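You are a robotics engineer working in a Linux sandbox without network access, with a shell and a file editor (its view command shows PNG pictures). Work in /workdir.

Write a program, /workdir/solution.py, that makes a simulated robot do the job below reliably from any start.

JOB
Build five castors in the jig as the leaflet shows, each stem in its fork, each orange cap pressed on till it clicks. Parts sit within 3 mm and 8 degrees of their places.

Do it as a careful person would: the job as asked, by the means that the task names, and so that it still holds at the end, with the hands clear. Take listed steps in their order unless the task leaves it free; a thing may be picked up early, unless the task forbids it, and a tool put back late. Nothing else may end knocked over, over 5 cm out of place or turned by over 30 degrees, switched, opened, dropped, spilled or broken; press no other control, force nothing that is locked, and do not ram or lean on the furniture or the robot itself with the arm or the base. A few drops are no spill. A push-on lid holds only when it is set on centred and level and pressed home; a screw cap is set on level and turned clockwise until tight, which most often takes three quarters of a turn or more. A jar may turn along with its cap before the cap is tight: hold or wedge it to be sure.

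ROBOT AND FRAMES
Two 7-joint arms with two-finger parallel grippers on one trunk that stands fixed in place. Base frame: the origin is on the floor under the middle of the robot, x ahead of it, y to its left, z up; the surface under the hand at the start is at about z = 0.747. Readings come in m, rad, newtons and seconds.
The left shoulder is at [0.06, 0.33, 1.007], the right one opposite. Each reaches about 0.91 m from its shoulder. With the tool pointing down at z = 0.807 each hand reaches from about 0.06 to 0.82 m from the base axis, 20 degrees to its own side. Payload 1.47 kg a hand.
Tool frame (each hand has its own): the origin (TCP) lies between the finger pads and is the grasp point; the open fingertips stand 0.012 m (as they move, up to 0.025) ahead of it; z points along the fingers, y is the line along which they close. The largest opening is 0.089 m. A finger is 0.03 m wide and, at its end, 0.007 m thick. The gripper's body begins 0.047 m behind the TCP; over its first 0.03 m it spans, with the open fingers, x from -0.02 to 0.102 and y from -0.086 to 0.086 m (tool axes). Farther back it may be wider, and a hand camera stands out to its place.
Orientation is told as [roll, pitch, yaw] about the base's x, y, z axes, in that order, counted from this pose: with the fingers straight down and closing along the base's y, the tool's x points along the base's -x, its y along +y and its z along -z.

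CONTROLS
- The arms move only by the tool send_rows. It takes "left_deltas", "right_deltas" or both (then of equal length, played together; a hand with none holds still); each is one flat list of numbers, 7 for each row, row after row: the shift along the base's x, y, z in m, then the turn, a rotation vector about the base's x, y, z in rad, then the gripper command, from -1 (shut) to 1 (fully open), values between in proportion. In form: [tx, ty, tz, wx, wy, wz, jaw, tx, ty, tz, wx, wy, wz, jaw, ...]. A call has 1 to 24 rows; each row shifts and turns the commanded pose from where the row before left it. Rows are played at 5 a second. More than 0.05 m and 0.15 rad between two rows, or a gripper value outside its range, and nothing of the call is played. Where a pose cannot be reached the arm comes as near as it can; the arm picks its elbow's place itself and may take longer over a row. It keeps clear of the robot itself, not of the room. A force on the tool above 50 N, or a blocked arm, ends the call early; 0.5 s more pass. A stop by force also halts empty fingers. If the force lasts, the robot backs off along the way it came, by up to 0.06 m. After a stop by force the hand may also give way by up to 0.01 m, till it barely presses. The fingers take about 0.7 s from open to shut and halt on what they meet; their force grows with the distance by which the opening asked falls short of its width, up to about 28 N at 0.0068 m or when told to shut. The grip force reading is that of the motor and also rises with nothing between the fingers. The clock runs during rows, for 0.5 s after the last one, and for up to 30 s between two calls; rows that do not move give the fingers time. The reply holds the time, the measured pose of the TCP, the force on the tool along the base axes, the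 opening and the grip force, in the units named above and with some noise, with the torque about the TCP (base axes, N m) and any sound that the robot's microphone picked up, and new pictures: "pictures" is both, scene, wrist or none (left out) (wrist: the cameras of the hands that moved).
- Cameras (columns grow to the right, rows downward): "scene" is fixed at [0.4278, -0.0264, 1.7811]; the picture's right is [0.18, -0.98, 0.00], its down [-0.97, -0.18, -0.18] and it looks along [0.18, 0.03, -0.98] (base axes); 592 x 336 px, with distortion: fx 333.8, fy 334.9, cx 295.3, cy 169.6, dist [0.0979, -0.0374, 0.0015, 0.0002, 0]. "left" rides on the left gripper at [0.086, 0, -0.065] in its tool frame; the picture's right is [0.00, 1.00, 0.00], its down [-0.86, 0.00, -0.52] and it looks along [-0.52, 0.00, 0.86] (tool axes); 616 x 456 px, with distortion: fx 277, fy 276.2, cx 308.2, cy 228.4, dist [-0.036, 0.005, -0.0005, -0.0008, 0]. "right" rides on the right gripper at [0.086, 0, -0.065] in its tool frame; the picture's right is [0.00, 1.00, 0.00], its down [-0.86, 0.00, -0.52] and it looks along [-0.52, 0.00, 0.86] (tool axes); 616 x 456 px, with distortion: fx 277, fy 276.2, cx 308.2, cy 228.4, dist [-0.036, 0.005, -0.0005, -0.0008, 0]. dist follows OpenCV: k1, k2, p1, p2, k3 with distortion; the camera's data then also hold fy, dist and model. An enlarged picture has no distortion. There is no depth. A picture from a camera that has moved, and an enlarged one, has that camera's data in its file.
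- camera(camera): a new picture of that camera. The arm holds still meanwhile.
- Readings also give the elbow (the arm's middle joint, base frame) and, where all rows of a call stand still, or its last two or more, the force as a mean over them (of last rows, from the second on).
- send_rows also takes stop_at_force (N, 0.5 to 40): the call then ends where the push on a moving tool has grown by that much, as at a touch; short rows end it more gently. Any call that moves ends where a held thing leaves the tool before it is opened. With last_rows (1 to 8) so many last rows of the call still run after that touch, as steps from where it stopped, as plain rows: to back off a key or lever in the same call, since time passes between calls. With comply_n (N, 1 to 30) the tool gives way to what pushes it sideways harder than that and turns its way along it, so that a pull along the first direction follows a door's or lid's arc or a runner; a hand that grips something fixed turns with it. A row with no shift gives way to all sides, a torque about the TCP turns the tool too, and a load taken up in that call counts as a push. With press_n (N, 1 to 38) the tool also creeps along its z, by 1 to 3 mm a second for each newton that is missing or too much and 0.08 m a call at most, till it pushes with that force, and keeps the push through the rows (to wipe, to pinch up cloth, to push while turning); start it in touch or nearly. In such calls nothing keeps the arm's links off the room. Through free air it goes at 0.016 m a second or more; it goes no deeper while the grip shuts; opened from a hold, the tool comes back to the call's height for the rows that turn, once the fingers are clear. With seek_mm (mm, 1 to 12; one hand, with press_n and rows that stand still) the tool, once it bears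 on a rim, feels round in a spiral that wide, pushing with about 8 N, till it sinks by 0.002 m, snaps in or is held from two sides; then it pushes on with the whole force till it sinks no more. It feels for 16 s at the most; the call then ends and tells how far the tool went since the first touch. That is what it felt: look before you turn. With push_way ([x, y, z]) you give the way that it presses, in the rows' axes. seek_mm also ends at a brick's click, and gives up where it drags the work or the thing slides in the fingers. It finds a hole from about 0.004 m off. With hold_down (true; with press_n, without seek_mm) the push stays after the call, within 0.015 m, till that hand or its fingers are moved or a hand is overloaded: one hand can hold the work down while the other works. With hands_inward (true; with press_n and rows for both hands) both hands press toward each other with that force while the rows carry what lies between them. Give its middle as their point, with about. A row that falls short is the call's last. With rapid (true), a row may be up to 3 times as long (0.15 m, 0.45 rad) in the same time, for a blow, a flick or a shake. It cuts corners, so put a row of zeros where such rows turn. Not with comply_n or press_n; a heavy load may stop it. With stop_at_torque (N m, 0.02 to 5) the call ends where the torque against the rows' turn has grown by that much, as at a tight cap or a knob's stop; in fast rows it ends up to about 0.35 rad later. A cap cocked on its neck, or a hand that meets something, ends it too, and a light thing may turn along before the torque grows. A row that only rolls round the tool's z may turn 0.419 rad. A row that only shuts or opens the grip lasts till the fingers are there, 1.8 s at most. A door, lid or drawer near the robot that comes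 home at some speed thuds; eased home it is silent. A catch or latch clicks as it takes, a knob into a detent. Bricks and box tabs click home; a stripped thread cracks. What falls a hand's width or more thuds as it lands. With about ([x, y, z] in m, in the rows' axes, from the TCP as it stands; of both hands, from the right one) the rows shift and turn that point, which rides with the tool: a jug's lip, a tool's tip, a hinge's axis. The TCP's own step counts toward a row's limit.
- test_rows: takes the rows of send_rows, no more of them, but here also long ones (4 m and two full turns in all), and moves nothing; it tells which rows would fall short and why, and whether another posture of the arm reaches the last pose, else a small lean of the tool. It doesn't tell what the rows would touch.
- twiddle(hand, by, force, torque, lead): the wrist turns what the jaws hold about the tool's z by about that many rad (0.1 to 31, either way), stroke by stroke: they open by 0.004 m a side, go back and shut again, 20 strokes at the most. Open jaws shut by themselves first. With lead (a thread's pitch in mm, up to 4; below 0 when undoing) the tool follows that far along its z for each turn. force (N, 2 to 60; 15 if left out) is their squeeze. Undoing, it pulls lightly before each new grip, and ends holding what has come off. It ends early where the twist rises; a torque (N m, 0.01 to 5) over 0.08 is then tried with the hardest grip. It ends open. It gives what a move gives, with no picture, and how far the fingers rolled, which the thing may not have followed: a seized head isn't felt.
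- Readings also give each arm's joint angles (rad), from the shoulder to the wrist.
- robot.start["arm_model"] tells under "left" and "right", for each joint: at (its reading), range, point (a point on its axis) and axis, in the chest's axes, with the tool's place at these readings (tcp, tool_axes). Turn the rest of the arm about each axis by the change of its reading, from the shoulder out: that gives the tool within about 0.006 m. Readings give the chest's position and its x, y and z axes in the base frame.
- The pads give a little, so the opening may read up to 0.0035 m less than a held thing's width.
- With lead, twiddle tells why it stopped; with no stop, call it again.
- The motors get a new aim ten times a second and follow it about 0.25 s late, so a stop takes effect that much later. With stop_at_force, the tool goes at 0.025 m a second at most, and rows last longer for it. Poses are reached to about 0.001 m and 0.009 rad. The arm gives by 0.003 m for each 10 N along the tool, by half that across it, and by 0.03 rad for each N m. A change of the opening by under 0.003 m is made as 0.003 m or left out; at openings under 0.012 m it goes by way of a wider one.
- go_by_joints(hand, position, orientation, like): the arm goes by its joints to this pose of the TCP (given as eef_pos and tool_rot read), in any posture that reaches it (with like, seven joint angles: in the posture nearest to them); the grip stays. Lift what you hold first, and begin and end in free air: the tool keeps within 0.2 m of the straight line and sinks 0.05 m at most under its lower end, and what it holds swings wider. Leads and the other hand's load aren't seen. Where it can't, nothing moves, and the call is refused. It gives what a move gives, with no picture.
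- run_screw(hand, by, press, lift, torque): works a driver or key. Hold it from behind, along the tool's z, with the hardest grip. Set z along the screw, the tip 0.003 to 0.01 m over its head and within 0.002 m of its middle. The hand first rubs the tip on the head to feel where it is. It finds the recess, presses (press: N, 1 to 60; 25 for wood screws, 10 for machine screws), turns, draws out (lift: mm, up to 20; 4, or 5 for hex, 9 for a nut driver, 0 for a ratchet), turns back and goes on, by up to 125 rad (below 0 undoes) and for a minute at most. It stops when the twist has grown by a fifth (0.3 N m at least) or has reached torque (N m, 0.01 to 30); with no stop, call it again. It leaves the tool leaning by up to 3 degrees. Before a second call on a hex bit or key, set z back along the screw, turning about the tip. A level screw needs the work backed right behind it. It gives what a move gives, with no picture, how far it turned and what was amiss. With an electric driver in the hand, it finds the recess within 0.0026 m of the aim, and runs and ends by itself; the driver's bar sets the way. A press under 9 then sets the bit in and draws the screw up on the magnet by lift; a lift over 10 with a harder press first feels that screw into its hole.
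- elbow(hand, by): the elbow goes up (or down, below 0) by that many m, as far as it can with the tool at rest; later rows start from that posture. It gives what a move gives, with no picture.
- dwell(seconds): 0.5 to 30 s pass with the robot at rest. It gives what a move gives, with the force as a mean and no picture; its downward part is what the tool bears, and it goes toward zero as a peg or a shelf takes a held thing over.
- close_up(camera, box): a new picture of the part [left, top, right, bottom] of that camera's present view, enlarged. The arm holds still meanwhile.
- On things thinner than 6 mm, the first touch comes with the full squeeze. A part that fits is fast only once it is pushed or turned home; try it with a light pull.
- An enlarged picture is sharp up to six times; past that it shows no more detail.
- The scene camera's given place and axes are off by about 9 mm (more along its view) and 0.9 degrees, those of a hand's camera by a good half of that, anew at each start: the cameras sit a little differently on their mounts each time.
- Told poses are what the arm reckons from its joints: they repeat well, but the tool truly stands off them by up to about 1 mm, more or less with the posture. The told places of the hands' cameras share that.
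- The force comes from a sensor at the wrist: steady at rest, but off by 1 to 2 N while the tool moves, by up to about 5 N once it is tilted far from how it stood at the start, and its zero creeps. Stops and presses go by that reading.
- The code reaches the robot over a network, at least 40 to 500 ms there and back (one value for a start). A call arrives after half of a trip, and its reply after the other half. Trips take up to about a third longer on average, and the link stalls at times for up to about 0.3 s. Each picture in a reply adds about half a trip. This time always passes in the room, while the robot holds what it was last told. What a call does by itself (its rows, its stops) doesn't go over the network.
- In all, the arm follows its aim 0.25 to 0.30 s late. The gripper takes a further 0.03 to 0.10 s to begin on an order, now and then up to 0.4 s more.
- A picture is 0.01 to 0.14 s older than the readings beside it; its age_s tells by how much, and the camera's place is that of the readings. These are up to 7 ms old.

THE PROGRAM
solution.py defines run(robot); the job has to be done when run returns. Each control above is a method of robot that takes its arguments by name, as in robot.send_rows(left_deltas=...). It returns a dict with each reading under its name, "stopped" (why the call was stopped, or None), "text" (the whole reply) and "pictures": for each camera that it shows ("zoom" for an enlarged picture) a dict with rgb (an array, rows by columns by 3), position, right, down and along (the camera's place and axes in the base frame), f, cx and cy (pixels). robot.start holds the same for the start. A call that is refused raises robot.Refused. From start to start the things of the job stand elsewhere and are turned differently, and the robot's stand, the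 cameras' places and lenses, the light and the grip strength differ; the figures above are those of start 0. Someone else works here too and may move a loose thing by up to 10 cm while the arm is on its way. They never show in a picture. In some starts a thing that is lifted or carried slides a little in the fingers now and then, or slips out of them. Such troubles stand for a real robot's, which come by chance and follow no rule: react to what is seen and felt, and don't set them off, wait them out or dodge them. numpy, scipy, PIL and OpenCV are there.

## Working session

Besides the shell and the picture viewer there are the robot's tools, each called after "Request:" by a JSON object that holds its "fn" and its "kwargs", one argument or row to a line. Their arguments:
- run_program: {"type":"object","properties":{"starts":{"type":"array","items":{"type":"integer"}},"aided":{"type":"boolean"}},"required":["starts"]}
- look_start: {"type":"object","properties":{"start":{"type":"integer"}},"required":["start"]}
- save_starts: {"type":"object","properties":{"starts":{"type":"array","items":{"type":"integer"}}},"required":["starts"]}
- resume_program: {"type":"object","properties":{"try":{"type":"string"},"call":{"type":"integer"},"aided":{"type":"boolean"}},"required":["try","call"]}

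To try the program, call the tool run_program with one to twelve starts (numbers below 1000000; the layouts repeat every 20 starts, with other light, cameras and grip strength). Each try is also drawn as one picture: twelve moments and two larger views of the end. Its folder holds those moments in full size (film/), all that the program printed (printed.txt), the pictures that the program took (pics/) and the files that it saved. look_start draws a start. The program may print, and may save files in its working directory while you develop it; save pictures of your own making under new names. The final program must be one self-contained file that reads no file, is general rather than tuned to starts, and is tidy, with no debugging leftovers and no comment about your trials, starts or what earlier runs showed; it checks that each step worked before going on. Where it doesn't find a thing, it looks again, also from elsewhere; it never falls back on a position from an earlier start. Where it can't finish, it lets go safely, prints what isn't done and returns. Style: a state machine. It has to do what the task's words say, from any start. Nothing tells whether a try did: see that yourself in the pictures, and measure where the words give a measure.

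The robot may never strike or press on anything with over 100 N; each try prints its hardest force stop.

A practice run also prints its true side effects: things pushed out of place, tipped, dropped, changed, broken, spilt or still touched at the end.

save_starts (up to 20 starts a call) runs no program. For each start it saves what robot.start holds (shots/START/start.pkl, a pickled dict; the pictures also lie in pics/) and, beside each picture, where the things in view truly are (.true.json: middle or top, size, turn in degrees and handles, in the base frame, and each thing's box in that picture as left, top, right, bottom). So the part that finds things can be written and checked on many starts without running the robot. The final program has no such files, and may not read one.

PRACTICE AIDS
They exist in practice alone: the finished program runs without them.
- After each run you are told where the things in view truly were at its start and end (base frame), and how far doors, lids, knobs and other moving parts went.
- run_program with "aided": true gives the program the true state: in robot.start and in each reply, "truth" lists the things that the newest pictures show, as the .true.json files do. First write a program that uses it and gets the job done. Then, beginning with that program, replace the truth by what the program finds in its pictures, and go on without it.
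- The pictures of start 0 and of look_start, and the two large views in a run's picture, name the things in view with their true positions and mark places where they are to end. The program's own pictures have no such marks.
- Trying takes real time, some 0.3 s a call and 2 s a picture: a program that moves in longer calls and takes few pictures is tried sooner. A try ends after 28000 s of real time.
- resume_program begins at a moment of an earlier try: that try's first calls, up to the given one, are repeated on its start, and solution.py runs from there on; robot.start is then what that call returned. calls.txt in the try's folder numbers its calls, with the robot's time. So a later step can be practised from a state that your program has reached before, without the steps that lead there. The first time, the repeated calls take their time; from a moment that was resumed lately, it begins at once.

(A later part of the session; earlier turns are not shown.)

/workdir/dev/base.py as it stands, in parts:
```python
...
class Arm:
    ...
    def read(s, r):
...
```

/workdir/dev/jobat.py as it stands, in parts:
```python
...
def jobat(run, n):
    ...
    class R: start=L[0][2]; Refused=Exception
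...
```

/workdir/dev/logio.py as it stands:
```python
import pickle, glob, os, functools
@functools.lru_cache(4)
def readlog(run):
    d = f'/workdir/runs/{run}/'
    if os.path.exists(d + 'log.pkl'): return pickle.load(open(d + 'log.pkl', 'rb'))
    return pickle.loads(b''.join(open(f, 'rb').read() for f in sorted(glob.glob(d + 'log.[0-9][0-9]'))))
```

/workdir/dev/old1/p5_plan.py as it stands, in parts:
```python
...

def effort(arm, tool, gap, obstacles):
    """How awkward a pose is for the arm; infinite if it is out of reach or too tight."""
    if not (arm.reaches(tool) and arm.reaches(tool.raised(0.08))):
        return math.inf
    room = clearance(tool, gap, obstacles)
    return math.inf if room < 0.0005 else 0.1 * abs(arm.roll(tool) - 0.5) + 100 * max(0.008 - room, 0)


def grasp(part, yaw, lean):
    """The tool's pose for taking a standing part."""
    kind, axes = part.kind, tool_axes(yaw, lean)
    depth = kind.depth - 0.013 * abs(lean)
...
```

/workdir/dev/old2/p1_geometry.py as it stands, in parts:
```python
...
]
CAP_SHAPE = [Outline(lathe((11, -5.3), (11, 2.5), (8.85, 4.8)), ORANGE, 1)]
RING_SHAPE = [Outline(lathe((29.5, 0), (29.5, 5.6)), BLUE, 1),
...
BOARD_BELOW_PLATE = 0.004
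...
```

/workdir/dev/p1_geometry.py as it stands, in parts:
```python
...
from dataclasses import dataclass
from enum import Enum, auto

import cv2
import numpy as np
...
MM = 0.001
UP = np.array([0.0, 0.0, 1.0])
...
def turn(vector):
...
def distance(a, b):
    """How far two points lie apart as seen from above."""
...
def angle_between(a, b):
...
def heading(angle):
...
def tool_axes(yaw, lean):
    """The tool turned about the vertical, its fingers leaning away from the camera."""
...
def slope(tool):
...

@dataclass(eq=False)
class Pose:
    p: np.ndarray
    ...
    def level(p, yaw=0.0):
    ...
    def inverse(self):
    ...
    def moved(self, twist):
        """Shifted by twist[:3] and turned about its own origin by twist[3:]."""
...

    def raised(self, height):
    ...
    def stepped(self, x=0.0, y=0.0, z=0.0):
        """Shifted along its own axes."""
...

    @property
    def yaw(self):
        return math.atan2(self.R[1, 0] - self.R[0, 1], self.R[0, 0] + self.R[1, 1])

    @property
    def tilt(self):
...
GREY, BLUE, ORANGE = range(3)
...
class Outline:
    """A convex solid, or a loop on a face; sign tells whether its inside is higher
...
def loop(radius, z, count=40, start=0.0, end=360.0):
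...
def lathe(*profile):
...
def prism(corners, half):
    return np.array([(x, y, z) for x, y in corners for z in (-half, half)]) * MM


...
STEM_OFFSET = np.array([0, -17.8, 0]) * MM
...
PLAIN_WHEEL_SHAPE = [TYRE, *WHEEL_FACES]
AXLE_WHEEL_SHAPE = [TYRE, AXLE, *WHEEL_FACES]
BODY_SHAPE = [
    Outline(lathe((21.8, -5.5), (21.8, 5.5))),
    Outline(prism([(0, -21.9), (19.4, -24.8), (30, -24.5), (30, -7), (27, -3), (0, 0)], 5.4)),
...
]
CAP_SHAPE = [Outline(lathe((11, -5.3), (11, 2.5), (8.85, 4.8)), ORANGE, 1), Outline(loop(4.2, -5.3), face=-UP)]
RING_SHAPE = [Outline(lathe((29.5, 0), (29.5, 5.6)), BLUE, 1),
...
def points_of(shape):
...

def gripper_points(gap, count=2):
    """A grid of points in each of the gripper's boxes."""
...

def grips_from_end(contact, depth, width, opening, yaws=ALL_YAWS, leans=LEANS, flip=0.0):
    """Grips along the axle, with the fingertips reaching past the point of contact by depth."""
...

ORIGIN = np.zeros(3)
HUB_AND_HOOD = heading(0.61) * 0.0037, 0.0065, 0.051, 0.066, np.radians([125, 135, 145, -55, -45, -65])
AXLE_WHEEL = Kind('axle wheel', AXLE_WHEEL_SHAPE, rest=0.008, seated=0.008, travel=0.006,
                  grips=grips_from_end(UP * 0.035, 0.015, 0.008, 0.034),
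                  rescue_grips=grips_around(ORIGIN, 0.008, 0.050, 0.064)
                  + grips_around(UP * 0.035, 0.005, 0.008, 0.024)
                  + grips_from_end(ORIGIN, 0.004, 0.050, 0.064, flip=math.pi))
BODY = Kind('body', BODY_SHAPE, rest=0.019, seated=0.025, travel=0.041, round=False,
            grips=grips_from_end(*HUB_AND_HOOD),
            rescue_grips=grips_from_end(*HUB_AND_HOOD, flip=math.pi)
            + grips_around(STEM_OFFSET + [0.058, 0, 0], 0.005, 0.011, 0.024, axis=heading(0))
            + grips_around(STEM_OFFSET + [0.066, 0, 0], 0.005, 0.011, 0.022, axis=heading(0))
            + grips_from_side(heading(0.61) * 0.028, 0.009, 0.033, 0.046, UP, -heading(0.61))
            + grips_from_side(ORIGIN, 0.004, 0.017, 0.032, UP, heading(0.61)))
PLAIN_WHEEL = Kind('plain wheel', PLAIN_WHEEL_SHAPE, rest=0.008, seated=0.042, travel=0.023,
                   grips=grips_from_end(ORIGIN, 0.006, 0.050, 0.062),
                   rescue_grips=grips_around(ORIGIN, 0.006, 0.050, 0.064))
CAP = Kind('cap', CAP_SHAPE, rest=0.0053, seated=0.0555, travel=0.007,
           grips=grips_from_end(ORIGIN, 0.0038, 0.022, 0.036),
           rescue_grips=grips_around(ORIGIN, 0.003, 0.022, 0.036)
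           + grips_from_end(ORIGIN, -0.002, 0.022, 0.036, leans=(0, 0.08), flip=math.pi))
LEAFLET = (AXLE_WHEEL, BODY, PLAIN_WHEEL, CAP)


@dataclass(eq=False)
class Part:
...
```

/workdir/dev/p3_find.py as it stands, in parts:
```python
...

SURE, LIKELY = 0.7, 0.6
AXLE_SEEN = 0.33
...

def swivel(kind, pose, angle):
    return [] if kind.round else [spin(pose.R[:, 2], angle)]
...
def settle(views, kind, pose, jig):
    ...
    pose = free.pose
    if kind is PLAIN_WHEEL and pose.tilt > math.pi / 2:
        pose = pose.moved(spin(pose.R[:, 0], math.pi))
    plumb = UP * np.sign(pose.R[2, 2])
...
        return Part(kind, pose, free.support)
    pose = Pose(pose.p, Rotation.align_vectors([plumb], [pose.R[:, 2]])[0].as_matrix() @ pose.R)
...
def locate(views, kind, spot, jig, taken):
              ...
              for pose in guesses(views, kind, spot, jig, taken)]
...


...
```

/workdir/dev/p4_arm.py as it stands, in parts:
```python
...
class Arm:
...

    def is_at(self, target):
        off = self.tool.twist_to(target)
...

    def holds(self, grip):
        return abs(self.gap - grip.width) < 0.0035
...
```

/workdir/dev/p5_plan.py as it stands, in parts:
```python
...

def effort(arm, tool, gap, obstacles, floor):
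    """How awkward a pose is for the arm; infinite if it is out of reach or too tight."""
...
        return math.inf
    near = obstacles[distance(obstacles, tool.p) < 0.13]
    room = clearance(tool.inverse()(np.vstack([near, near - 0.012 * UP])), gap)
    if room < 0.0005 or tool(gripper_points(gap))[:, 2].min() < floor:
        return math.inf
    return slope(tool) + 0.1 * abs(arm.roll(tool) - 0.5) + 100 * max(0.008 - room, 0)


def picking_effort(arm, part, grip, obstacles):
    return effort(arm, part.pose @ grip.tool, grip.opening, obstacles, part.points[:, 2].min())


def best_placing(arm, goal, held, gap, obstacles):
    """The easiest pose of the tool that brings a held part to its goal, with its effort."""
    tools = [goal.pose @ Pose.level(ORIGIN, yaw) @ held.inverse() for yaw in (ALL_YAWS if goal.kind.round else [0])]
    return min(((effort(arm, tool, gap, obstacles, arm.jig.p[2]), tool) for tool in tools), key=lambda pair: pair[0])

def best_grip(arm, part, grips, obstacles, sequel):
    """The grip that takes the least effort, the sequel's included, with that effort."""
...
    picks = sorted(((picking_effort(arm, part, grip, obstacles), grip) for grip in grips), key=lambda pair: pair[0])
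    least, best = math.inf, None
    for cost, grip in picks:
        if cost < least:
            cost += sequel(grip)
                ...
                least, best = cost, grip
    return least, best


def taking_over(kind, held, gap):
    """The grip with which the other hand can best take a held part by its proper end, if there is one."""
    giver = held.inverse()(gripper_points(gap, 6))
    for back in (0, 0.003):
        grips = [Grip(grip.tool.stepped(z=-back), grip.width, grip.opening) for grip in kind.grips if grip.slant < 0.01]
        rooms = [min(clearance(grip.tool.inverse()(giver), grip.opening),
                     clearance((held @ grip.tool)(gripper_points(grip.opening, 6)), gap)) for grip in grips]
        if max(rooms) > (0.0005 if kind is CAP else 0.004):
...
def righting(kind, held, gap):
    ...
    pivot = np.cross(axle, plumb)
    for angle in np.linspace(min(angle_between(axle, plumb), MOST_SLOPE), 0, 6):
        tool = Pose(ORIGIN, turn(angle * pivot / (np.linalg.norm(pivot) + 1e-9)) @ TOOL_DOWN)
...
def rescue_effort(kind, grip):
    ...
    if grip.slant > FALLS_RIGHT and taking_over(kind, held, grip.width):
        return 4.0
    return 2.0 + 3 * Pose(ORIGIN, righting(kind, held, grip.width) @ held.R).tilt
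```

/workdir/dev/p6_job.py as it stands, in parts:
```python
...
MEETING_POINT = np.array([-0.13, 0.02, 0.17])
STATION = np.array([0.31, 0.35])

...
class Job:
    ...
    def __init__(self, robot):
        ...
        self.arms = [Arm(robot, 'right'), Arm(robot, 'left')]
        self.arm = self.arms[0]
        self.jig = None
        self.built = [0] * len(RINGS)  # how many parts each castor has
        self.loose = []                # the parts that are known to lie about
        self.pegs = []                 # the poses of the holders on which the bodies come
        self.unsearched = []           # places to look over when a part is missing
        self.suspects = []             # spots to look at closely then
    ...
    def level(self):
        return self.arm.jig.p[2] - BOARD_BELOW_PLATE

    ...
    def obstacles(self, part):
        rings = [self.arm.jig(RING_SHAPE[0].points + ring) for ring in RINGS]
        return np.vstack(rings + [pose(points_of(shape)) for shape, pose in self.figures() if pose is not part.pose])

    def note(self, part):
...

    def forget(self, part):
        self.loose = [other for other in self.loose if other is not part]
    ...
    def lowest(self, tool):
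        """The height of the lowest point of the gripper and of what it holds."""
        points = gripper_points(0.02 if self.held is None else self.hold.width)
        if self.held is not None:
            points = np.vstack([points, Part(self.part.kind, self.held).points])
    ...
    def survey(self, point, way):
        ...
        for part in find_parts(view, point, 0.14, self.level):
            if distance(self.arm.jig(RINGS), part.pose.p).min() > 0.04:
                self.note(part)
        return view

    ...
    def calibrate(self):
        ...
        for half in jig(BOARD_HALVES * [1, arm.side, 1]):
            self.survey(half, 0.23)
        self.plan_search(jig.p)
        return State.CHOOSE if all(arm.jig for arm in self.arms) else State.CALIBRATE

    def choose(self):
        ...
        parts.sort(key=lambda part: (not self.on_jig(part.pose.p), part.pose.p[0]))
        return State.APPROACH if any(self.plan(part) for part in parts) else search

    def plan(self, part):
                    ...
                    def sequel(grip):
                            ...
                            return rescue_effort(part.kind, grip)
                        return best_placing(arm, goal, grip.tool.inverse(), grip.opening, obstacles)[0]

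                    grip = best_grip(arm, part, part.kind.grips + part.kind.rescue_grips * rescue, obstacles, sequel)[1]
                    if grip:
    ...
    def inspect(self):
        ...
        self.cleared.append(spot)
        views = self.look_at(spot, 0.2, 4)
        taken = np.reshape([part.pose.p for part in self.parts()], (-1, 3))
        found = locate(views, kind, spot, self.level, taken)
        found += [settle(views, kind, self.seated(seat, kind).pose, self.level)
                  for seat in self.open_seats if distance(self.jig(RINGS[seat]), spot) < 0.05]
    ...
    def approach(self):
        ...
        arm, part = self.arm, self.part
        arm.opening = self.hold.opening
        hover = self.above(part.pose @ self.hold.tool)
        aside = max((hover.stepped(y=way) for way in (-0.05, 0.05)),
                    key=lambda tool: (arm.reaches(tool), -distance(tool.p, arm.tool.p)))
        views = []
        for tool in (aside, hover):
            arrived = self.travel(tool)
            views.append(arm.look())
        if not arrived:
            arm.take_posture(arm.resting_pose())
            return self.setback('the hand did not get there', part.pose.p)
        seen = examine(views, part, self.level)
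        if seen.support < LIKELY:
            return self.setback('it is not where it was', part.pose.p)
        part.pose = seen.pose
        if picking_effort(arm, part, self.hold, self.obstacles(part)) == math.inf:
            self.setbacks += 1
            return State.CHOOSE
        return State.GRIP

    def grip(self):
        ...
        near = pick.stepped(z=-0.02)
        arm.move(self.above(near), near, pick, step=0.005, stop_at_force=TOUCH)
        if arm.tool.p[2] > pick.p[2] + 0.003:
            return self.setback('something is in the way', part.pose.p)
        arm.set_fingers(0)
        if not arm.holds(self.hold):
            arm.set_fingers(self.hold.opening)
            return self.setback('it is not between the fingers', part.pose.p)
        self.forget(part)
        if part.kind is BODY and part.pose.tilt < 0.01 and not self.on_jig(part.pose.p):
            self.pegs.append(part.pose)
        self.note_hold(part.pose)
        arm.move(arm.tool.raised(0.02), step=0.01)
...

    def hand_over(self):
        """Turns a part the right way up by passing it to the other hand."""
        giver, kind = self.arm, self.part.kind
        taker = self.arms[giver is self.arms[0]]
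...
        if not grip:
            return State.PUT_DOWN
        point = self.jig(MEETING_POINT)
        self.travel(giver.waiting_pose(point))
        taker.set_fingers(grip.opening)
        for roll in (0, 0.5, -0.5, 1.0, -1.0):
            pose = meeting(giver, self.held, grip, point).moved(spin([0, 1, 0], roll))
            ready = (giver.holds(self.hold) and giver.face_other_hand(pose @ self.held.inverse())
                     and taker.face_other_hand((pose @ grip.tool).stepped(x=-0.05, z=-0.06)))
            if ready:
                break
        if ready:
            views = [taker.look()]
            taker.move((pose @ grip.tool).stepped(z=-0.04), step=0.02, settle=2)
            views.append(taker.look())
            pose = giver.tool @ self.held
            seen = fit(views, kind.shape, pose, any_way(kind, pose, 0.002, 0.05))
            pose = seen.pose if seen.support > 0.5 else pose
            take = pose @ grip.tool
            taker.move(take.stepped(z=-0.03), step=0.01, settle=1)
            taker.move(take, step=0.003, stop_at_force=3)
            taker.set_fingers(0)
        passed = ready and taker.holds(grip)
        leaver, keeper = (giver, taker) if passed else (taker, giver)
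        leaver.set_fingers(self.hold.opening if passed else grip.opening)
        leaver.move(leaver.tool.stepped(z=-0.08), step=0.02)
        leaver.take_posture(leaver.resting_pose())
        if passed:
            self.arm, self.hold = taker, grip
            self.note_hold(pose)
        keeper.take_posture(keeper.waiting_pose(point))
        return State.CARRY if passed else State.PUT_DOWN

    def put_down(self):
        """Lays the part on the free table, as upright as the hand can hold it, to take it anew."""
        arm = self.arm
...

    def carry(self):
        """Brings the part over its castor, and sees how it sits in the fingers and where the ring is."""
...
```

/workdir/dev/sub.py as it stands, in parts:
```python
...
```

View /tmp/a.png

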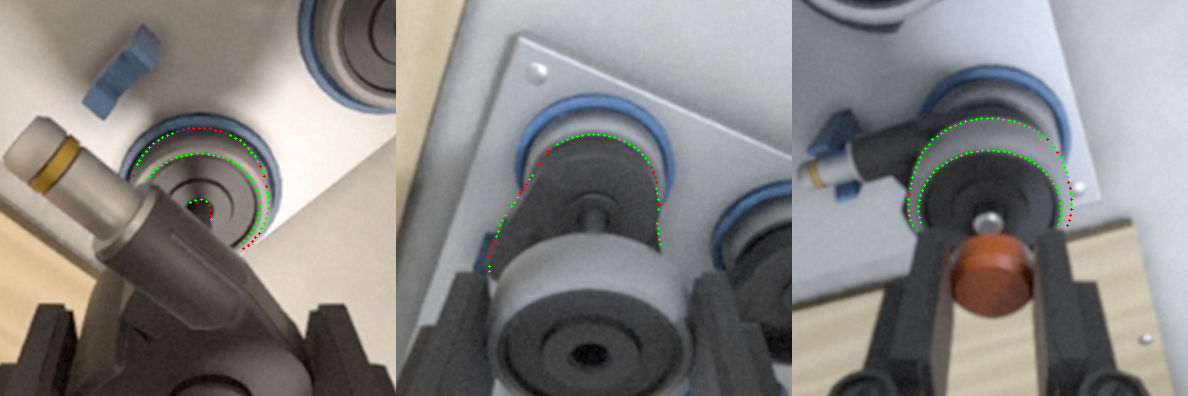

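```bash
cd /workdir/dev; mkdir -p old3; cp p[0-9]_*.py old3/; cat > /tmp/ed5.py <<'EOF'
from sub import sub
# ---- geometry
sub('p1_','''CAP_SHAPE = [Outline(lathe((11, -5.3), (11, 2.5), (8.85, 4.8)), ORANGE, 1), Outline(loop(4.2, -5.3), face=-UP)]''',
'''CAP_SHAPE = [Outline(lathe((11, -5.3), (11, 2.5), (8.85, 4.8)), ORANGE, 1)]''')
sub('p1_','''    return np.array([(x, y, z) for x, y in corners for z in (-half, half)]) * MM
''','''    rim = np.vstack(np.linspace(corners, np.roll(corners, 1, 0), 3, endpoint=False))
    return np.array([(x, y, z) for x, y in rim for z in (-half, half)]) * MM
''')
sub('p1_','from enum import Enum, auto\n','from enum import Enum, auto\nfrom functools import lru_cache\n')
sub('p1_','def gripper_points(gap, count=2):','@lru_cache\ndef gripper_points(gap, count=6):')
s=open('p1_geometry.py').read()
a=s.index('def grips_from_end('); b=s.index('@dataclass(eq=False)\nclass Kind')
s=s[:a]+'''def grips_from_end(contact, depth, width, opening, yaws=ALL_YAWS, leans=LEANS, flip=0.0, aside=0.0):
    """Grips along the axle, with the fingertips reaching past the point of contact by depth.
    Leaning fingers are set aside by so much, which brings their lower corners nearer to it."""
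    grips = []
    for lean in leans:
        for yaw in np.multiply(yaws, math.cos(flip)):
            tool = Pose(contact, turn([flip, 0, 0]) @ tool_axes(yaw, lean))
            ahead = depth - (0.013 - aside) * abs(lean) - fingertip(width)
            grips.append(Grip(tool.stepped(x=aside * np.sign(lean), z=ahead), width, opening))
    return grips


def grips_from_side(contact, depth, width, opening, across, ways, asides=(0,)):
    """Grips that close across one direction, with the fingers pointing more or less one of the ways."""
    tools = [Pose(contact, np.array([np.cross(across, way), across, way]).T @ turn([0, lean, 0]) @ turn(UP * roll))
             for way in ways for roll in (0, math.pi) for lean in np.arange(-0.75, 0.8, 0.25)]
    return [Grip(tool.stepped(x=aside, z=depth - fingertip(width)), width, opening)
            for tool in tools for aside in asides]


def grips_around(contact, depth, width, opening, axis=UP, asides=(0,)):
    """Grips across a cylinder, from all around it."""
    ways = [turn(axis * roll) @ [0, 1, 0] for roll in ALL_YAWS]
    return [grip for way in ways
            for grip in grips_from_side(contact, depth, width, opening, np.cross(axis, way), [way], asides)]


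'''+s[b:]
a=s.index('ORIGIN = np.zeros(3)'); b=s.index('LEAFLET = ')
s=s[:a]+'''ORIGIN = np.zeros(3)
COMPASS = [heading(quarter * math.pi / 2) for quarter in range(4)]
HOOD = heading(0.61)
HUB_AND_HOOD = HOOD * 0.0037, 0.0065, 0.051, 0.066, np.radians([125, 135, 145, -55, -45, -65])
ON_EDGE = (grips_around(ORIGIN, 0.007, 0.050, 0.064)
           + grips_from_side(ORIGIN, -0.008, 0.016, 0.032, UP, COMPASS))
AXLE_WHEEL = Kind('axle wheel', AXLE_WHEEL_SHAPE, rest=0.008, seated=0.008, travel=0.006,
                  grips=grips_from_end(UP * 0.035, 0.015, 0.008, 0.034),
                  rescue_grips=ON_EDGE + grips_around(UP * 0.035, 0.005, 0.008, 0.024)
                  + grips_from_end(ORIGIN, 0.004, 0.050, 0.064, flip=math.pi))
BODY = Kind('body', BODY_SHAPE, rest=0.019, seated=0.025, travel=0.041, round=False,
            grips=grips_from_end(*HUB_AND_HOOD),
            rescue_grips=grips_from_end(*HUB_AND_HOOD, flip=math.pi)
            + grips_around(STEM_OFFSET + [0.058, 0, 0], 0.005, 0.011, 0.024, axis=heading(0))
            + grips_around(STEM_OFFSET + [0.066, 0, 0], 0.005, 0.011, 0.022, axis=heading(0))
            + grips_from_side(HOOD * 0.028, 0.009, 0.033, 0.046, UP, [-HOOD])
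            + grips_from_side(ORIGIN, 0.004, 0.017, 0.032, UP, [HOOD]))
PLAIN_WHEEL = Kind('plain wheel', PLAIN_WHEEL_SHAPE, rest=0.008, seated=0.042, travel=0.023,
                   grips=grips_from_end(ORIGIN, 0.006, 0.050, 0.062), rescue_grips=ON_EDGE)
CAP = Kind('cap', CAP_SHAPE, rest=0.0053, seated=0.0555, travel=0.007,
           grips=grips_from_end(ORIGIN, 0.0038, 0.022, 0.036, aside=0.008),
           rescue_grips=grips_around(ORIGIN, 0.003, 0.022, 0.036, asides=(-0.011, 0, 0.011))
           + grips_from_side(ORIGIN, -0.003, 0.010, 0.022, UP, COMPASS)
           + grips_from_end(ORIGIN, -0.0016, 0.022, 0.036, leans=[0], flip=math.pi))
'''+s[b:]
open('p1_geometry.py','w').write(s)

# ---- finding
sub('p3_','SURE, LIKELY = 0.7, 0.6','SURE, LIKELY = 0.7, 0.55')
sub('p3_','''def swivel(''','''def is_reversed(views, pose):
    """Whether a cap lies the other way round, going by the face in which its bore shows."""
    votes = 0
    for view in views:
        facing = pose.R[:, 2] @ (view.camera.p - pose.p)
        middle, rim = (view.values(GREY, view.project(pose(loop(r, math.copysign(5, facing))))) for r in (1.5, 7))
        votes += facing * (math.log(rim.mean() / middle.mean()) - 0.15)
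    return votes > 0


def swivel(''')
sub('p3_','''    if kind is PLAIN_WHEEL and pose.tilt > math.pi / 2:
        pose = pose.moved(spin(pose.R[:, 0], math.pi))
''','''    if (kind is PLAIN_WHEEL and pose.tilt > math.pi / 2) or (kind is CAP and is_reversed(views, pose)):
        pose = pose.moved(spin(pose.R[:, 0], math.pi))
        pose = fit(views, kind.shape, pose, any_way(kind, pose, 0.002, 0.1)).pose
''')
sub('p3_','''    if angle_between(pose.R[:, 2], plumb) > (0.75 if kind is CAP else 0.07):
''','''    if angle_between(pose.R[:, 2], plumb) > (0.07 if kind is not CAP else 0.75 if plumb[2] > 0 else 0.3):
''')
sub('p3_','''    return [settle(views, kind, pose, jig) for pose, _ in sorted(trials, key=lambda trial: -trial[1])[:6]]
''','''    parts = [settle(views, kind, pose, jig) for pose, _ in sorted(trials, key=lambda trial: -trial[1])[:8]]
    return [part for part in parts if headroom(jig, part.points, -0.002).min() > -0.004
            and (kind is not AXLE_WHEEL or max(has_axle(view, part.pose) for view in views) > AXLE_SEEN)]
''')

# ---- arm
sub('p4_','''    def holds(self, grip):''','''    def shut_on(self, grip):
        """Shuts the fingers step by step, as they could wedge on a slanting face."""
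        for opening in np.arange(self.opening - 0.004, grip.width - 0.002, -0.004):
            if not self.set_fingers(opening):
                return False
        return self.set_fingers(0) and self.holds(grip)

    def holds(self, grip):''')
sub('p4_','''    def is_at(self, target):''','''    @property
    def wrist_flipped(self):
        return abs(self.joints[4]) > 1.8 and self.joints[5] < 0

    def is_at(self, target):''')

# ---- plan
sub('p5_','''def effort(arm, tool, gap, obstacles, floor):
    """How awkward a pose is for the arm; infinite if it is out of reach or too tight."""
    if slope(tool) > MOST_SLOPE or not (arm.reaches(tool) and arm.reaches(tool.raised(0.08))):
        return math.inf
    near = obstacles[distance(obstacles, tool.p) < 0.13]
    room = clearance(tool.inverse()(np.vstack([near, near - 0.012 * UP])), gap)
    if room < 0.0005 or tool(gripper_points(gap))[:, 2].min() < floor:
        return math.inf
''','''def effort(arm, tool, gap, obstacles):
    """How awkward a pose is for the arm; infinite if it is out of reach or too tight."""
    if slope(tool) > MOST_SLOPE or not (arm.reaches(tool) and arm.reaches(tool.raised(0.08))):
        return math.inf
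    if headroom(arm.jig, tool(gripper_points(gap)), 0.002).min() < 0:
        return math.inf
    near = obstacles[distance(obstacles, tool.stepped(z=-0.05).p) < 0.13]
    room = clearance(tool.inverse()(np.vstack([near, near - 0.012 * UP])), gap)
    if room < 0.0005:
        return math.inf
''')
sub('p5_','''def picking_effort(arm, part, grip, obstacles):
    return effort(arm, part.pose @ grip.tool, grip.opening, obstacles, part.points[:, 2].min())


''','')
sub('p5_','effort(arm, tool, gap, obstacles, arm.jig.p[2])','effort(arm, tool, gap, obstacles)')
sub('p5_','''    grips = [grip for grip in grips if slope(part.pose @ grip.tool) < MOST_SLOPE]
    picks = sorted(((picking_effort(arm, part, grip, obstacles), grip) for grip in grips), key=lambda pair: pair[0])
    least, best = math.inf, None
    for cost, grip in picks:
''','''    picks = [(effort(arm, part.pose @ grip.tool, grip.opening, obstacles), grip) for grip in grips]
    least, best = math.inf, None
    for cost, grip in sorted(picks, key=lambda pair: pair[0]):
''')
sub('p5_','''    return least, best
''','''    return best
''')
sub('p5_',"the sequel's included, with that effort.","the sequel's included.")
sub('p5_','gripper_points(gap, 6)','gripper_points(gap)')
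sub('p5_','gripper_points(grip.opening, 6)','gripper_points(grip.opening)')
sub('p5_','for back in (0, 0.003):','for back in (0, 0.0032):')
sub('p5_','min(angle_between(axle, plumb), MOST_SLOPE)','min(angle_between(axle, plumb), MOST_SLOPE - 0.01)')
sub('p5_','        return 4.0\n    return 2.0 + 3 *','        return 2.0\n    return 3 *')

# ---- job
s=open('p6_job.py').read()
s=s.replace('locate(views, kind, spot, self.level, taken)','locate(views, kind, spot, arm.jig, taken)')
s=s.replace('self.seated(seat, kind).pose, self.level)','self.seated(seat, kind).pose, arm.jig)').replace('examine(views, part, self.level)','examine(views, part, arm.jig)')
open('p6_job.py','w').write(s)
sub('p6_','''        views = self.look_at(spot, 0.2, 4)
''','''        views, arm = self.look_at(spot, 0.2, 4), self.arm
''')
sub('p6_','self.arm.jig.p[2] - BOARD_BELOW_PLATE','self.arm.jig.p[2] + BOARDS')
sub('p6_','''        self.unsearched = []           #''','''        self.snags = []                # points at which the fingers met something unforeseen
        self.unsearched = []           #''')
sub('p6_','''        return np.vstack(rings + [pose(points_of(shape)) for shape, pose in self.figures() if pose is not part.pose])
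''','''        things = [pose(points_of(shape)) for shape, pose in self.figures() if pose is not part.pose]
        return np.vstack(rings + things + self.snags)
''')
sub('p6_','''        arm = self.arm
        return arm.move(*arm.sweep(self.above(arm.tool), self.above(target)), settle=2)
''','''        """Goes to the pose over the target; from a bad posture, by way of the resting pose."""
        arm = self.arm

        def go():
            return arm.move(*arm.sweep(self.above(arm.tool), self.above(target)), settle=2)

        if not arm.wrist_flipped:
            arrived = go()
            if arm.stopped or (arrived and not arm.wrist_flipped):
                return arrived
        arm.move(self.above(arm.tool).raised(0.07))
        arm.take_posture(arm.resting_pose())
        return go()
''')
sub('p6_','''            if distance(self.arm.jig(RINGS), part.pose.p).min() > 0.04:
                self.note(part)
''','''            fellows = [other.pose.p for other in self.parts() if other.kind is part.kind]
            expected = len(fellows) < len(RINGS) or distance(fellows, part.pose.p).min() < 0.018
            if expected and distance(self.arm.jig(RINGS), part.pose.p).min() > 0.04:
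                self.note(part)
''')
sub('p6_','''            self.survey(half, 0.23)
''','''            self.survey(half, 0.23)
        self.pegs = [part.pose for part in self.loose if part.kind is BODY]
''')
sub('p6_','''        things = [pose(points_of(shape)) for shape, pose in self.figures() if pose is not part.pose]
''','''        things = [pose(points_of(shape)) for shape, pose in self.figures()
                  if (shape, pose) != part.figure]
''')
sub('p6_','''        if part.kind is BODY and part.pose.tilt < 0.01 and not self.on_jig(part.pose.p):
            self.pegs.append(part.pose)
''','''        self.snags = []
''')
sub('p6_','''        return State.APPROACH if any(self.plan(part) for part in parts) else search
''','''        if any(self.plan(part) for part in parts):
            return State.APPROACH
        if self.snags:
            self.snags = []
            return State.CHOOSE
        return search
''')
sub('p6_','obstacles, sequel)[1]','obstacles, sequel)')
sub('p6_','''        if not arrived:
            arm.take_posture(arm.resting_pose())
            return self.setback('the hand did not get there', part.pose.p)
''','''        if not arrived:
            self.note_snag(part.pose @ self.hold.tool)
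            return self.setback('the hand did not get there', part.pose.p)
''')
sub('p6_','''            return self.setback('it is not where it was', part.pose.p)
        part.pose = seen.pose
        if picking_effort(arm, part, self.hold, self.obstacles(part)) == math.inf:
            self.setbacks += 1
            return State.CHOOSE
        return State.GRIP
''','''            return self.setback('it is not where it was', part.pose.p, look_closely=seen.support > 0.4)
        part.pose = seen.pose
        if effort(arm, part.pose @ self.hold.tool, self.hold.opening, self.obstacles(part)) < math.inf:
            return State.GRIP
        self.setbacks += 1
        return State.GRIP if self.plan(part) and self.arm is arm else State.CHOOSE
''')
sub('p6_','''        arm.move(self.above(near), near, pick, step=0.005, stop_at_force=TOUCH)
        if arm.tool.p[2] > pick.p[2] + 0.003:
            return self.setback('something is in the way', part.pose.p)
        arm.set_fingers(0)
        if not arm.holds(self.hold):
            arm.set_fingers(self.hold.opening)
            return self.setback('it is not between the fingers', part.pose.p)
''','''        arm.opening = self.hold.opening
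        if not arm.is_at(self.above(pick)):
            self.travel(near)
        arm.move(self.above(near), near, pick, step=0.005, stop_at_force=TOUCH)
        if np.linalg.norm(arm.tool.p - pick.p) > (0.0025 if part.kind is CAP else 0.004):
            self.note_snag(arm.tool)
            return self.setback('something is in the way', part.pose.p, look_closely=True)
        if not arm.shut_on(self.hold):
            arm.set_fingers(self.hold.opening)
            return self.setback('it is not between the fingers', part.pose.p, look_closely=True)
''')
sub('p6_','''    def forget(self, part):''','''    def note_snag(self, tool):
        gap = self.hold.opening
        self.snags += [tool([0, side * (gap / 2 + 0.004), fingertip(gap) - 0.002]) for side in (-1, 1)]

    def forget(self, part):''')
s=open('p6_job.py').read()
a=s.index('    def hand_over(self):'); b=s.index('    def carry(self):')
s=s[:a]+'''    def hand_over(self):
        """Turns a part the right way up by passing it to the other hand."""
        giver, kind = self.arm, self.part.kind
        taker = self.arms[giver is self.arms[0]]
        grip = self.hold.slant > FALLS_RIGHT and taking_over(kind, self.held, self.hold.width)
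        if not grip:
            return State.PUT_DOWN
        point = self.jig(MEETING_POINT)
        self.travel(giver.waiting_pose(point))
        taker.set_fingers(grip.opening)
        poses = [meeting(giver, self.held, grip, point).moved(spin([0, 1, 0], roll)) for roll in MEETING_ROLLS]
        pose = None
        if any(giver.holds(self.hold) and giver.face_other_hand(pose @ self.held.inverse())
               and taker.face_other_hand((pose @ grip.tool).stepped(x=-0.05, z=-0.06)) for pose in poses):
            pose = self.take(taker, grip)
        if not (giver.holds(self.hold) or pose):
            taker.take_posture(taker.resting_pose())
            return self.lost()
        leaver, keeper = (giver, taker) if pose else (taker, giver)
        leaver.set_fingers(self.hold.opening if pose else grip.opening)
        leaver.move(leaver.tool.stepped(z=-0.08), step=0.02)
        leaver.take_posture(leaver.resting_pose())
        if pose:
            self.arm, self.hold = taker, grip
            self.note_hold(pose)
        keeper.take_posture(keeper.resting_pose())
        return State.CARRY if pose else State.PUT_DOWN

    def take(self, taker, grip):
        """Grips the part that the other hand holds out, and gives its pose if that worked."""
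        kind, pose = self.part.kind, self.arm.tool @ self.held
        views = [taker.look()]
        taker.move((pose @ grip.tool).stepped(z=-0.04), step=0.02, settle=2)
        views.append(taker.look())
        seen = fit(views, kind.shape, pose, any_way(kind, pose, 0.002, 0.002 if kind is CAP else 0.05))
        pose = seen.pose if seen.support > 0.5 else pose
        taker.move((pose @ grip.tool).stepped(z=-0.03), step=0.01, settle=1)
        taker.move(pose @ grip.tool, step=0.003, stop_at_force=3)
        for _ in range(3):
            if taker.shut_on(grip):
                return pose
            if taker.gap < grip.width:
                break
            taker.set_fingers(grip.opening)
            taker.move(taker.tool.stepped(z=-0.0012), settle=1)
        return None

    def put_down(self):
        """Lays the part on the free table, as upright as the hand can hold it, to take it anew."""
        arm, opening, obstacles = self.arm, self.hold.opening + 0.01, self.obstacles(self.part)
        spot = max((self.jig(spot * [1, -arm.side, 1]) for spot in FREE_SPOTS),
                   key=lambda spot: min(distance(obstacles, spot).min(), 0.09))
        axes = righting(self.part.kind, self.held, self.hold.width)
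        tools = [Pose.level(spot, yaw) @ Pose(-axes @ self.held.p, axes) for yaw in ALL_YAWS]
        tool = min((tool.raised(self.level - self.lowest(tool)) for tool in tools),
                   key=lambda tool: effort(arm, tool, opening, obstacles) - 3 * min(arm.stretch(tool), 0.58))
        if arm.holds(self.hold) and (self.travel(tool) or not arm.stopped):
            arm.move(arm.tool.raised(self.level - 0.02 - self.lowest(arm.tool)), step=0.005, stop_at_force=3)
        if not arm.holds(self.hold):
            return self.lost()
        arm.move(arm.tool.raised(0.002))
        arm.set_fingers(opening)
        spot = (arm.tool @ self.held).p
        arm.move(arm.tool.stepped(z=-0.04), step=0.01)
        return self.setback('laid down, to be taken anew', spot, look_closely=True)

'''+s[b:]
open('p6_job.py','w').write(s)
sub('p6_','STATION = ','MEETING_ROLLS = (0, 0.5, -0.5, 1.0, -1.0)\nSTATION = ')
sub('p6_','''        points = gripper_points(0.02 if self.held is None else self.hold.width)
''','''        points = gripper_points(0.02 if self.held is None else self.hold.width, 2)
''')
EOF
PYTHONPATH=. python3 /tmp/ed5.py
cat > t33.py <<'EOF'
from jobat import *
for r,n in (('38',312),('41',216),('43',234),('39',60),('43',75),('42',60),('40',122),('39',268),('40',360)):
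    run='018_start'+r; s=jobat(run,n); e=[e for e in events(run) if e['n']==n and e['state']=='inspect'][0]
    kind=KN[e['wanted']]; Job.wanted=property(lambda s:kind); s.use=lambda a:setattr(s,'arm',a)
    part=min(s.loose,key=lambda p:np.linalg.norm(p.pose.p-e['pose'][0])); t=time.time()
    ok=s.plan(part); tool=part.pose@s.hold.tool if ok else None
    print(r,n,kind,'t%d'%np.degrees(part.pose.tilt),ok and (s.arm.hand,'w%d slant%.2f slope%.2f'%(s.hold.width*1e3,s.hold.slant,slope(tool)),'eff %.2f + %.2f'%(effort(s.arm,tool,s.hold.opening,s.obstacles(part)),rescue_effort(kind,s.hold)),'head%.1f'%(1e3*headroom(s.jig,tool(gripper_points(s.hold.opening))).min())),'%.1fs'%(time.time()-t),flush=True)
g=[g for g in CAP.grips if abs(g.slant-0.28)<0.01]
for x in (g[0],g[-1]): print((x.tool(gripper_points(0.022))[:,2].min()), x.tool.inverse().p)
EOF
OMP_NUM_THREADS=1 python3 t33.py
```

```text
38 312 body t153 ('right', 'w11 slant2.76 slope0.12', 'eff 0.20 + 2.00', 'head5.2') 0.8s
41 216 body t127 ('left', 'w33 slant1.57 slope0.65', 'eff 1.22 + 2.64', 'head0.1') 0.1s
43 234 body t30 ('right', 'w11 slant0.51 slope0.04', 'eff 0.11 + 0.00', 'head32.8') 0.4s
39 60 cap t91 False 0.3s
43 75 cap t125 False 0.2s
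42 60 cap t179 ('right', 'w22 slant3.14 slope0.00', 'eff 0.65 + 2.00', 'head7.1') 2.8s
40 122 axle wheel t117 ('right', 'w50 slant2.07 slope0.03', 'eff 0.06 + 2.00', 'head19.5') 2.0s
39 268 body t76 ('right', 'w11 slant0.96 slope0.42', 'eff 0.50 + 0.82', 'head0.4') 0.2s
40 360 body t164 ('left', 'w11 slant2.87 slope0.03', 'eff 0.18 + 2.00', 'head16.4') 1.0s
-0.008800890793202523 [-0.008   0.      0.0226]
-0.008800890793202523 [0.008  0.     0.0226]
```

```bash
cd /workdir/dev; python3 - <<'EOF'
from sub import sub
sub('p1_','x=aside * np.sign(lean)','x=-aside * np.sign(lean)')
EOF
cat > t34.py <<'EOF'
from jobat import *
from PIL import Image
for r,n in (('38',312),('39',60),('43',75)):
    run='018_start'+r; s=jobat(run,n); ev=events(run); e=[e for e in ev if e['n']==n and e['state']=='inspect'][0]
    s.pegs=[Pose(p,R) for k,p,R in [e for e in ev if e['state']=='calibrate'][-1]['loose'] if k=='body']
    kind=KN[e['wanted']]; Job.wanted=property(lambda s:kind); s.use=lambda a:setattr(s,'arm',a)
    part=min(s.loose,key=lambda p:np.linalg.norm(p.pose.p-e['pose'][0])); t=time.time()
    if kind is CAP: s.loose=[part]; s.built=[3]*5
    ok=s.plan(part); tool=part.pose@s.hold.tool if ok else None
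    print(r,n,kind,'t%d'%np.degrees(part.pose.tilt),s.jig.inverse()(part.pose.p),ok and (s.arm.hand,'w%d slant%.2f slope%.2f'%(s.hold.width*1e3,s.hold.slant,slope(tool)),'eff %.2f + %.2f'%(effort(s.arm,tool,s.hold.opening,s.obstacles(part)),rescue_effort(kind,s.hold))),flush=True)
    if r=='38':
        D={d['n']:d for d in load2(run)}; L=readlog(run); rr=L[318][2]; bl=Pose(np.array(rr['right_eef_pos']),axes_of(rr['right_tool_rot']))
        ob=s.obstacles(part); print('blocked room',clearance(bl.inverse()(ob),0.024), bl.p, tool.p, rr['right_torque'],rr['right_force'])
        ims=[]
        for k in [k for k in D if 303<k<=312][:3]:
            v=mk(D[k],e['mount']); ims.append(overlay(v,[(PEG_SHAPE,p) for p in s.pegs[:5]]+[([Outline(gripper_points(0.024,2)[a:a+8])],bl) for a in (24,48)],half=110,k=2,at=bl([0,0,0.025])))
        Image.fromarray(np.hstack(ims)).save('/tmp/a.png')
EOF
OMP_NUM_THREADS=1 python3 t34.py
```

```text
38 312 body t153 [-0.0153 -0.1619  0.0102] ('right', 'w51 slant2.86 slope0.39', 'eff 1.02 + 9.42')
blocked room 0.0 [ 0.5396 -0.2385  0.7876] [ 0.5355 -0.1789  0.7825] [0.05, 0.03, 0.0] [-0.3, 0.1, 1.3]
39 60 cap t91 [-0.037  -0.1361 -0.0015] False
43 75 cap t125 [-0.002  -0.1434 -0.0019] False
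```

View /tmp/a.png

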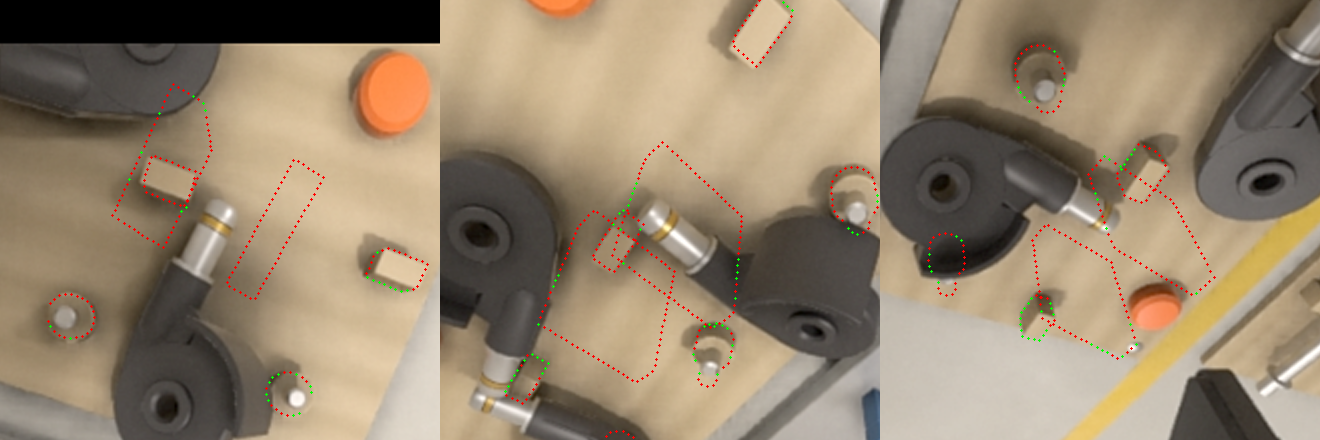

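```bash
cd /workdir; ls; ls dev; wc -l dev/p*_*.py; cat dev/build.sh; cat dev/xb.sh
```

```text
dev
pics
runs
shots
solution.py
start0
base.py
build.sh
cal006.pkl
calls.py
cam.py
e1.py
e2.py
e3.py
e4.py
e5.py
e6.py
e7.py
e8.py
e9.py
harness.py
jobat.py
kin.py
logio.py
m1.py
m2.py
m3.py
m4.py
m5.py
m6.py
m7.py
mkset.py
mont.py
old1
old2
old3
p1_geometry.py
p2_vision.py
p3_find.py
p4_arm.py
p5_plan.py
p6_job.py
rb2.py
rbuild.py
show.py
sub.py
t1.py
t10.py
t11.py
t12.py
t13.py
t14.py
t15.py
t16.py
t17.py
t18.py
t19.py
t2.py
t20.py
t21.py
t22.py
t23.py
t24.py
t25.py
t26.py
t27.py
t28.py
t29.py
t3.py
t30.py
t31.py
t32.py
t33.py
t34.py
t4.py
t5.py
t6.py
t7.py
t8.py
t9.py
trace.py
util.py
xb.sh
xbuild.sh
xl.npy
xr.npy
  299 dev/p1_geometry.py
  219 dev/p2_vision.py
  259 dev/p3_find.py
  159 dev/p4_arm.py
   89 dev/p5_plan.py
  514 dev/p6_job.py
 1539 total
cd /workdir
if [ "$1" = final ]; then cat dev/p[0-9]_*.py > solution.py; else cat dev/p[0-9]_*.py dev/trace.py dev/harness.py > solution.py; fi
python3 -c "exec(open('solution.py').read())"
cd /workdir
(cat dev/p[0-9]_*.py dev/trace.py; echo "$2"; cat dev/$1 dev/harness.py) > solution.py
python3 -c "exec(open('solution.py').read())"
```

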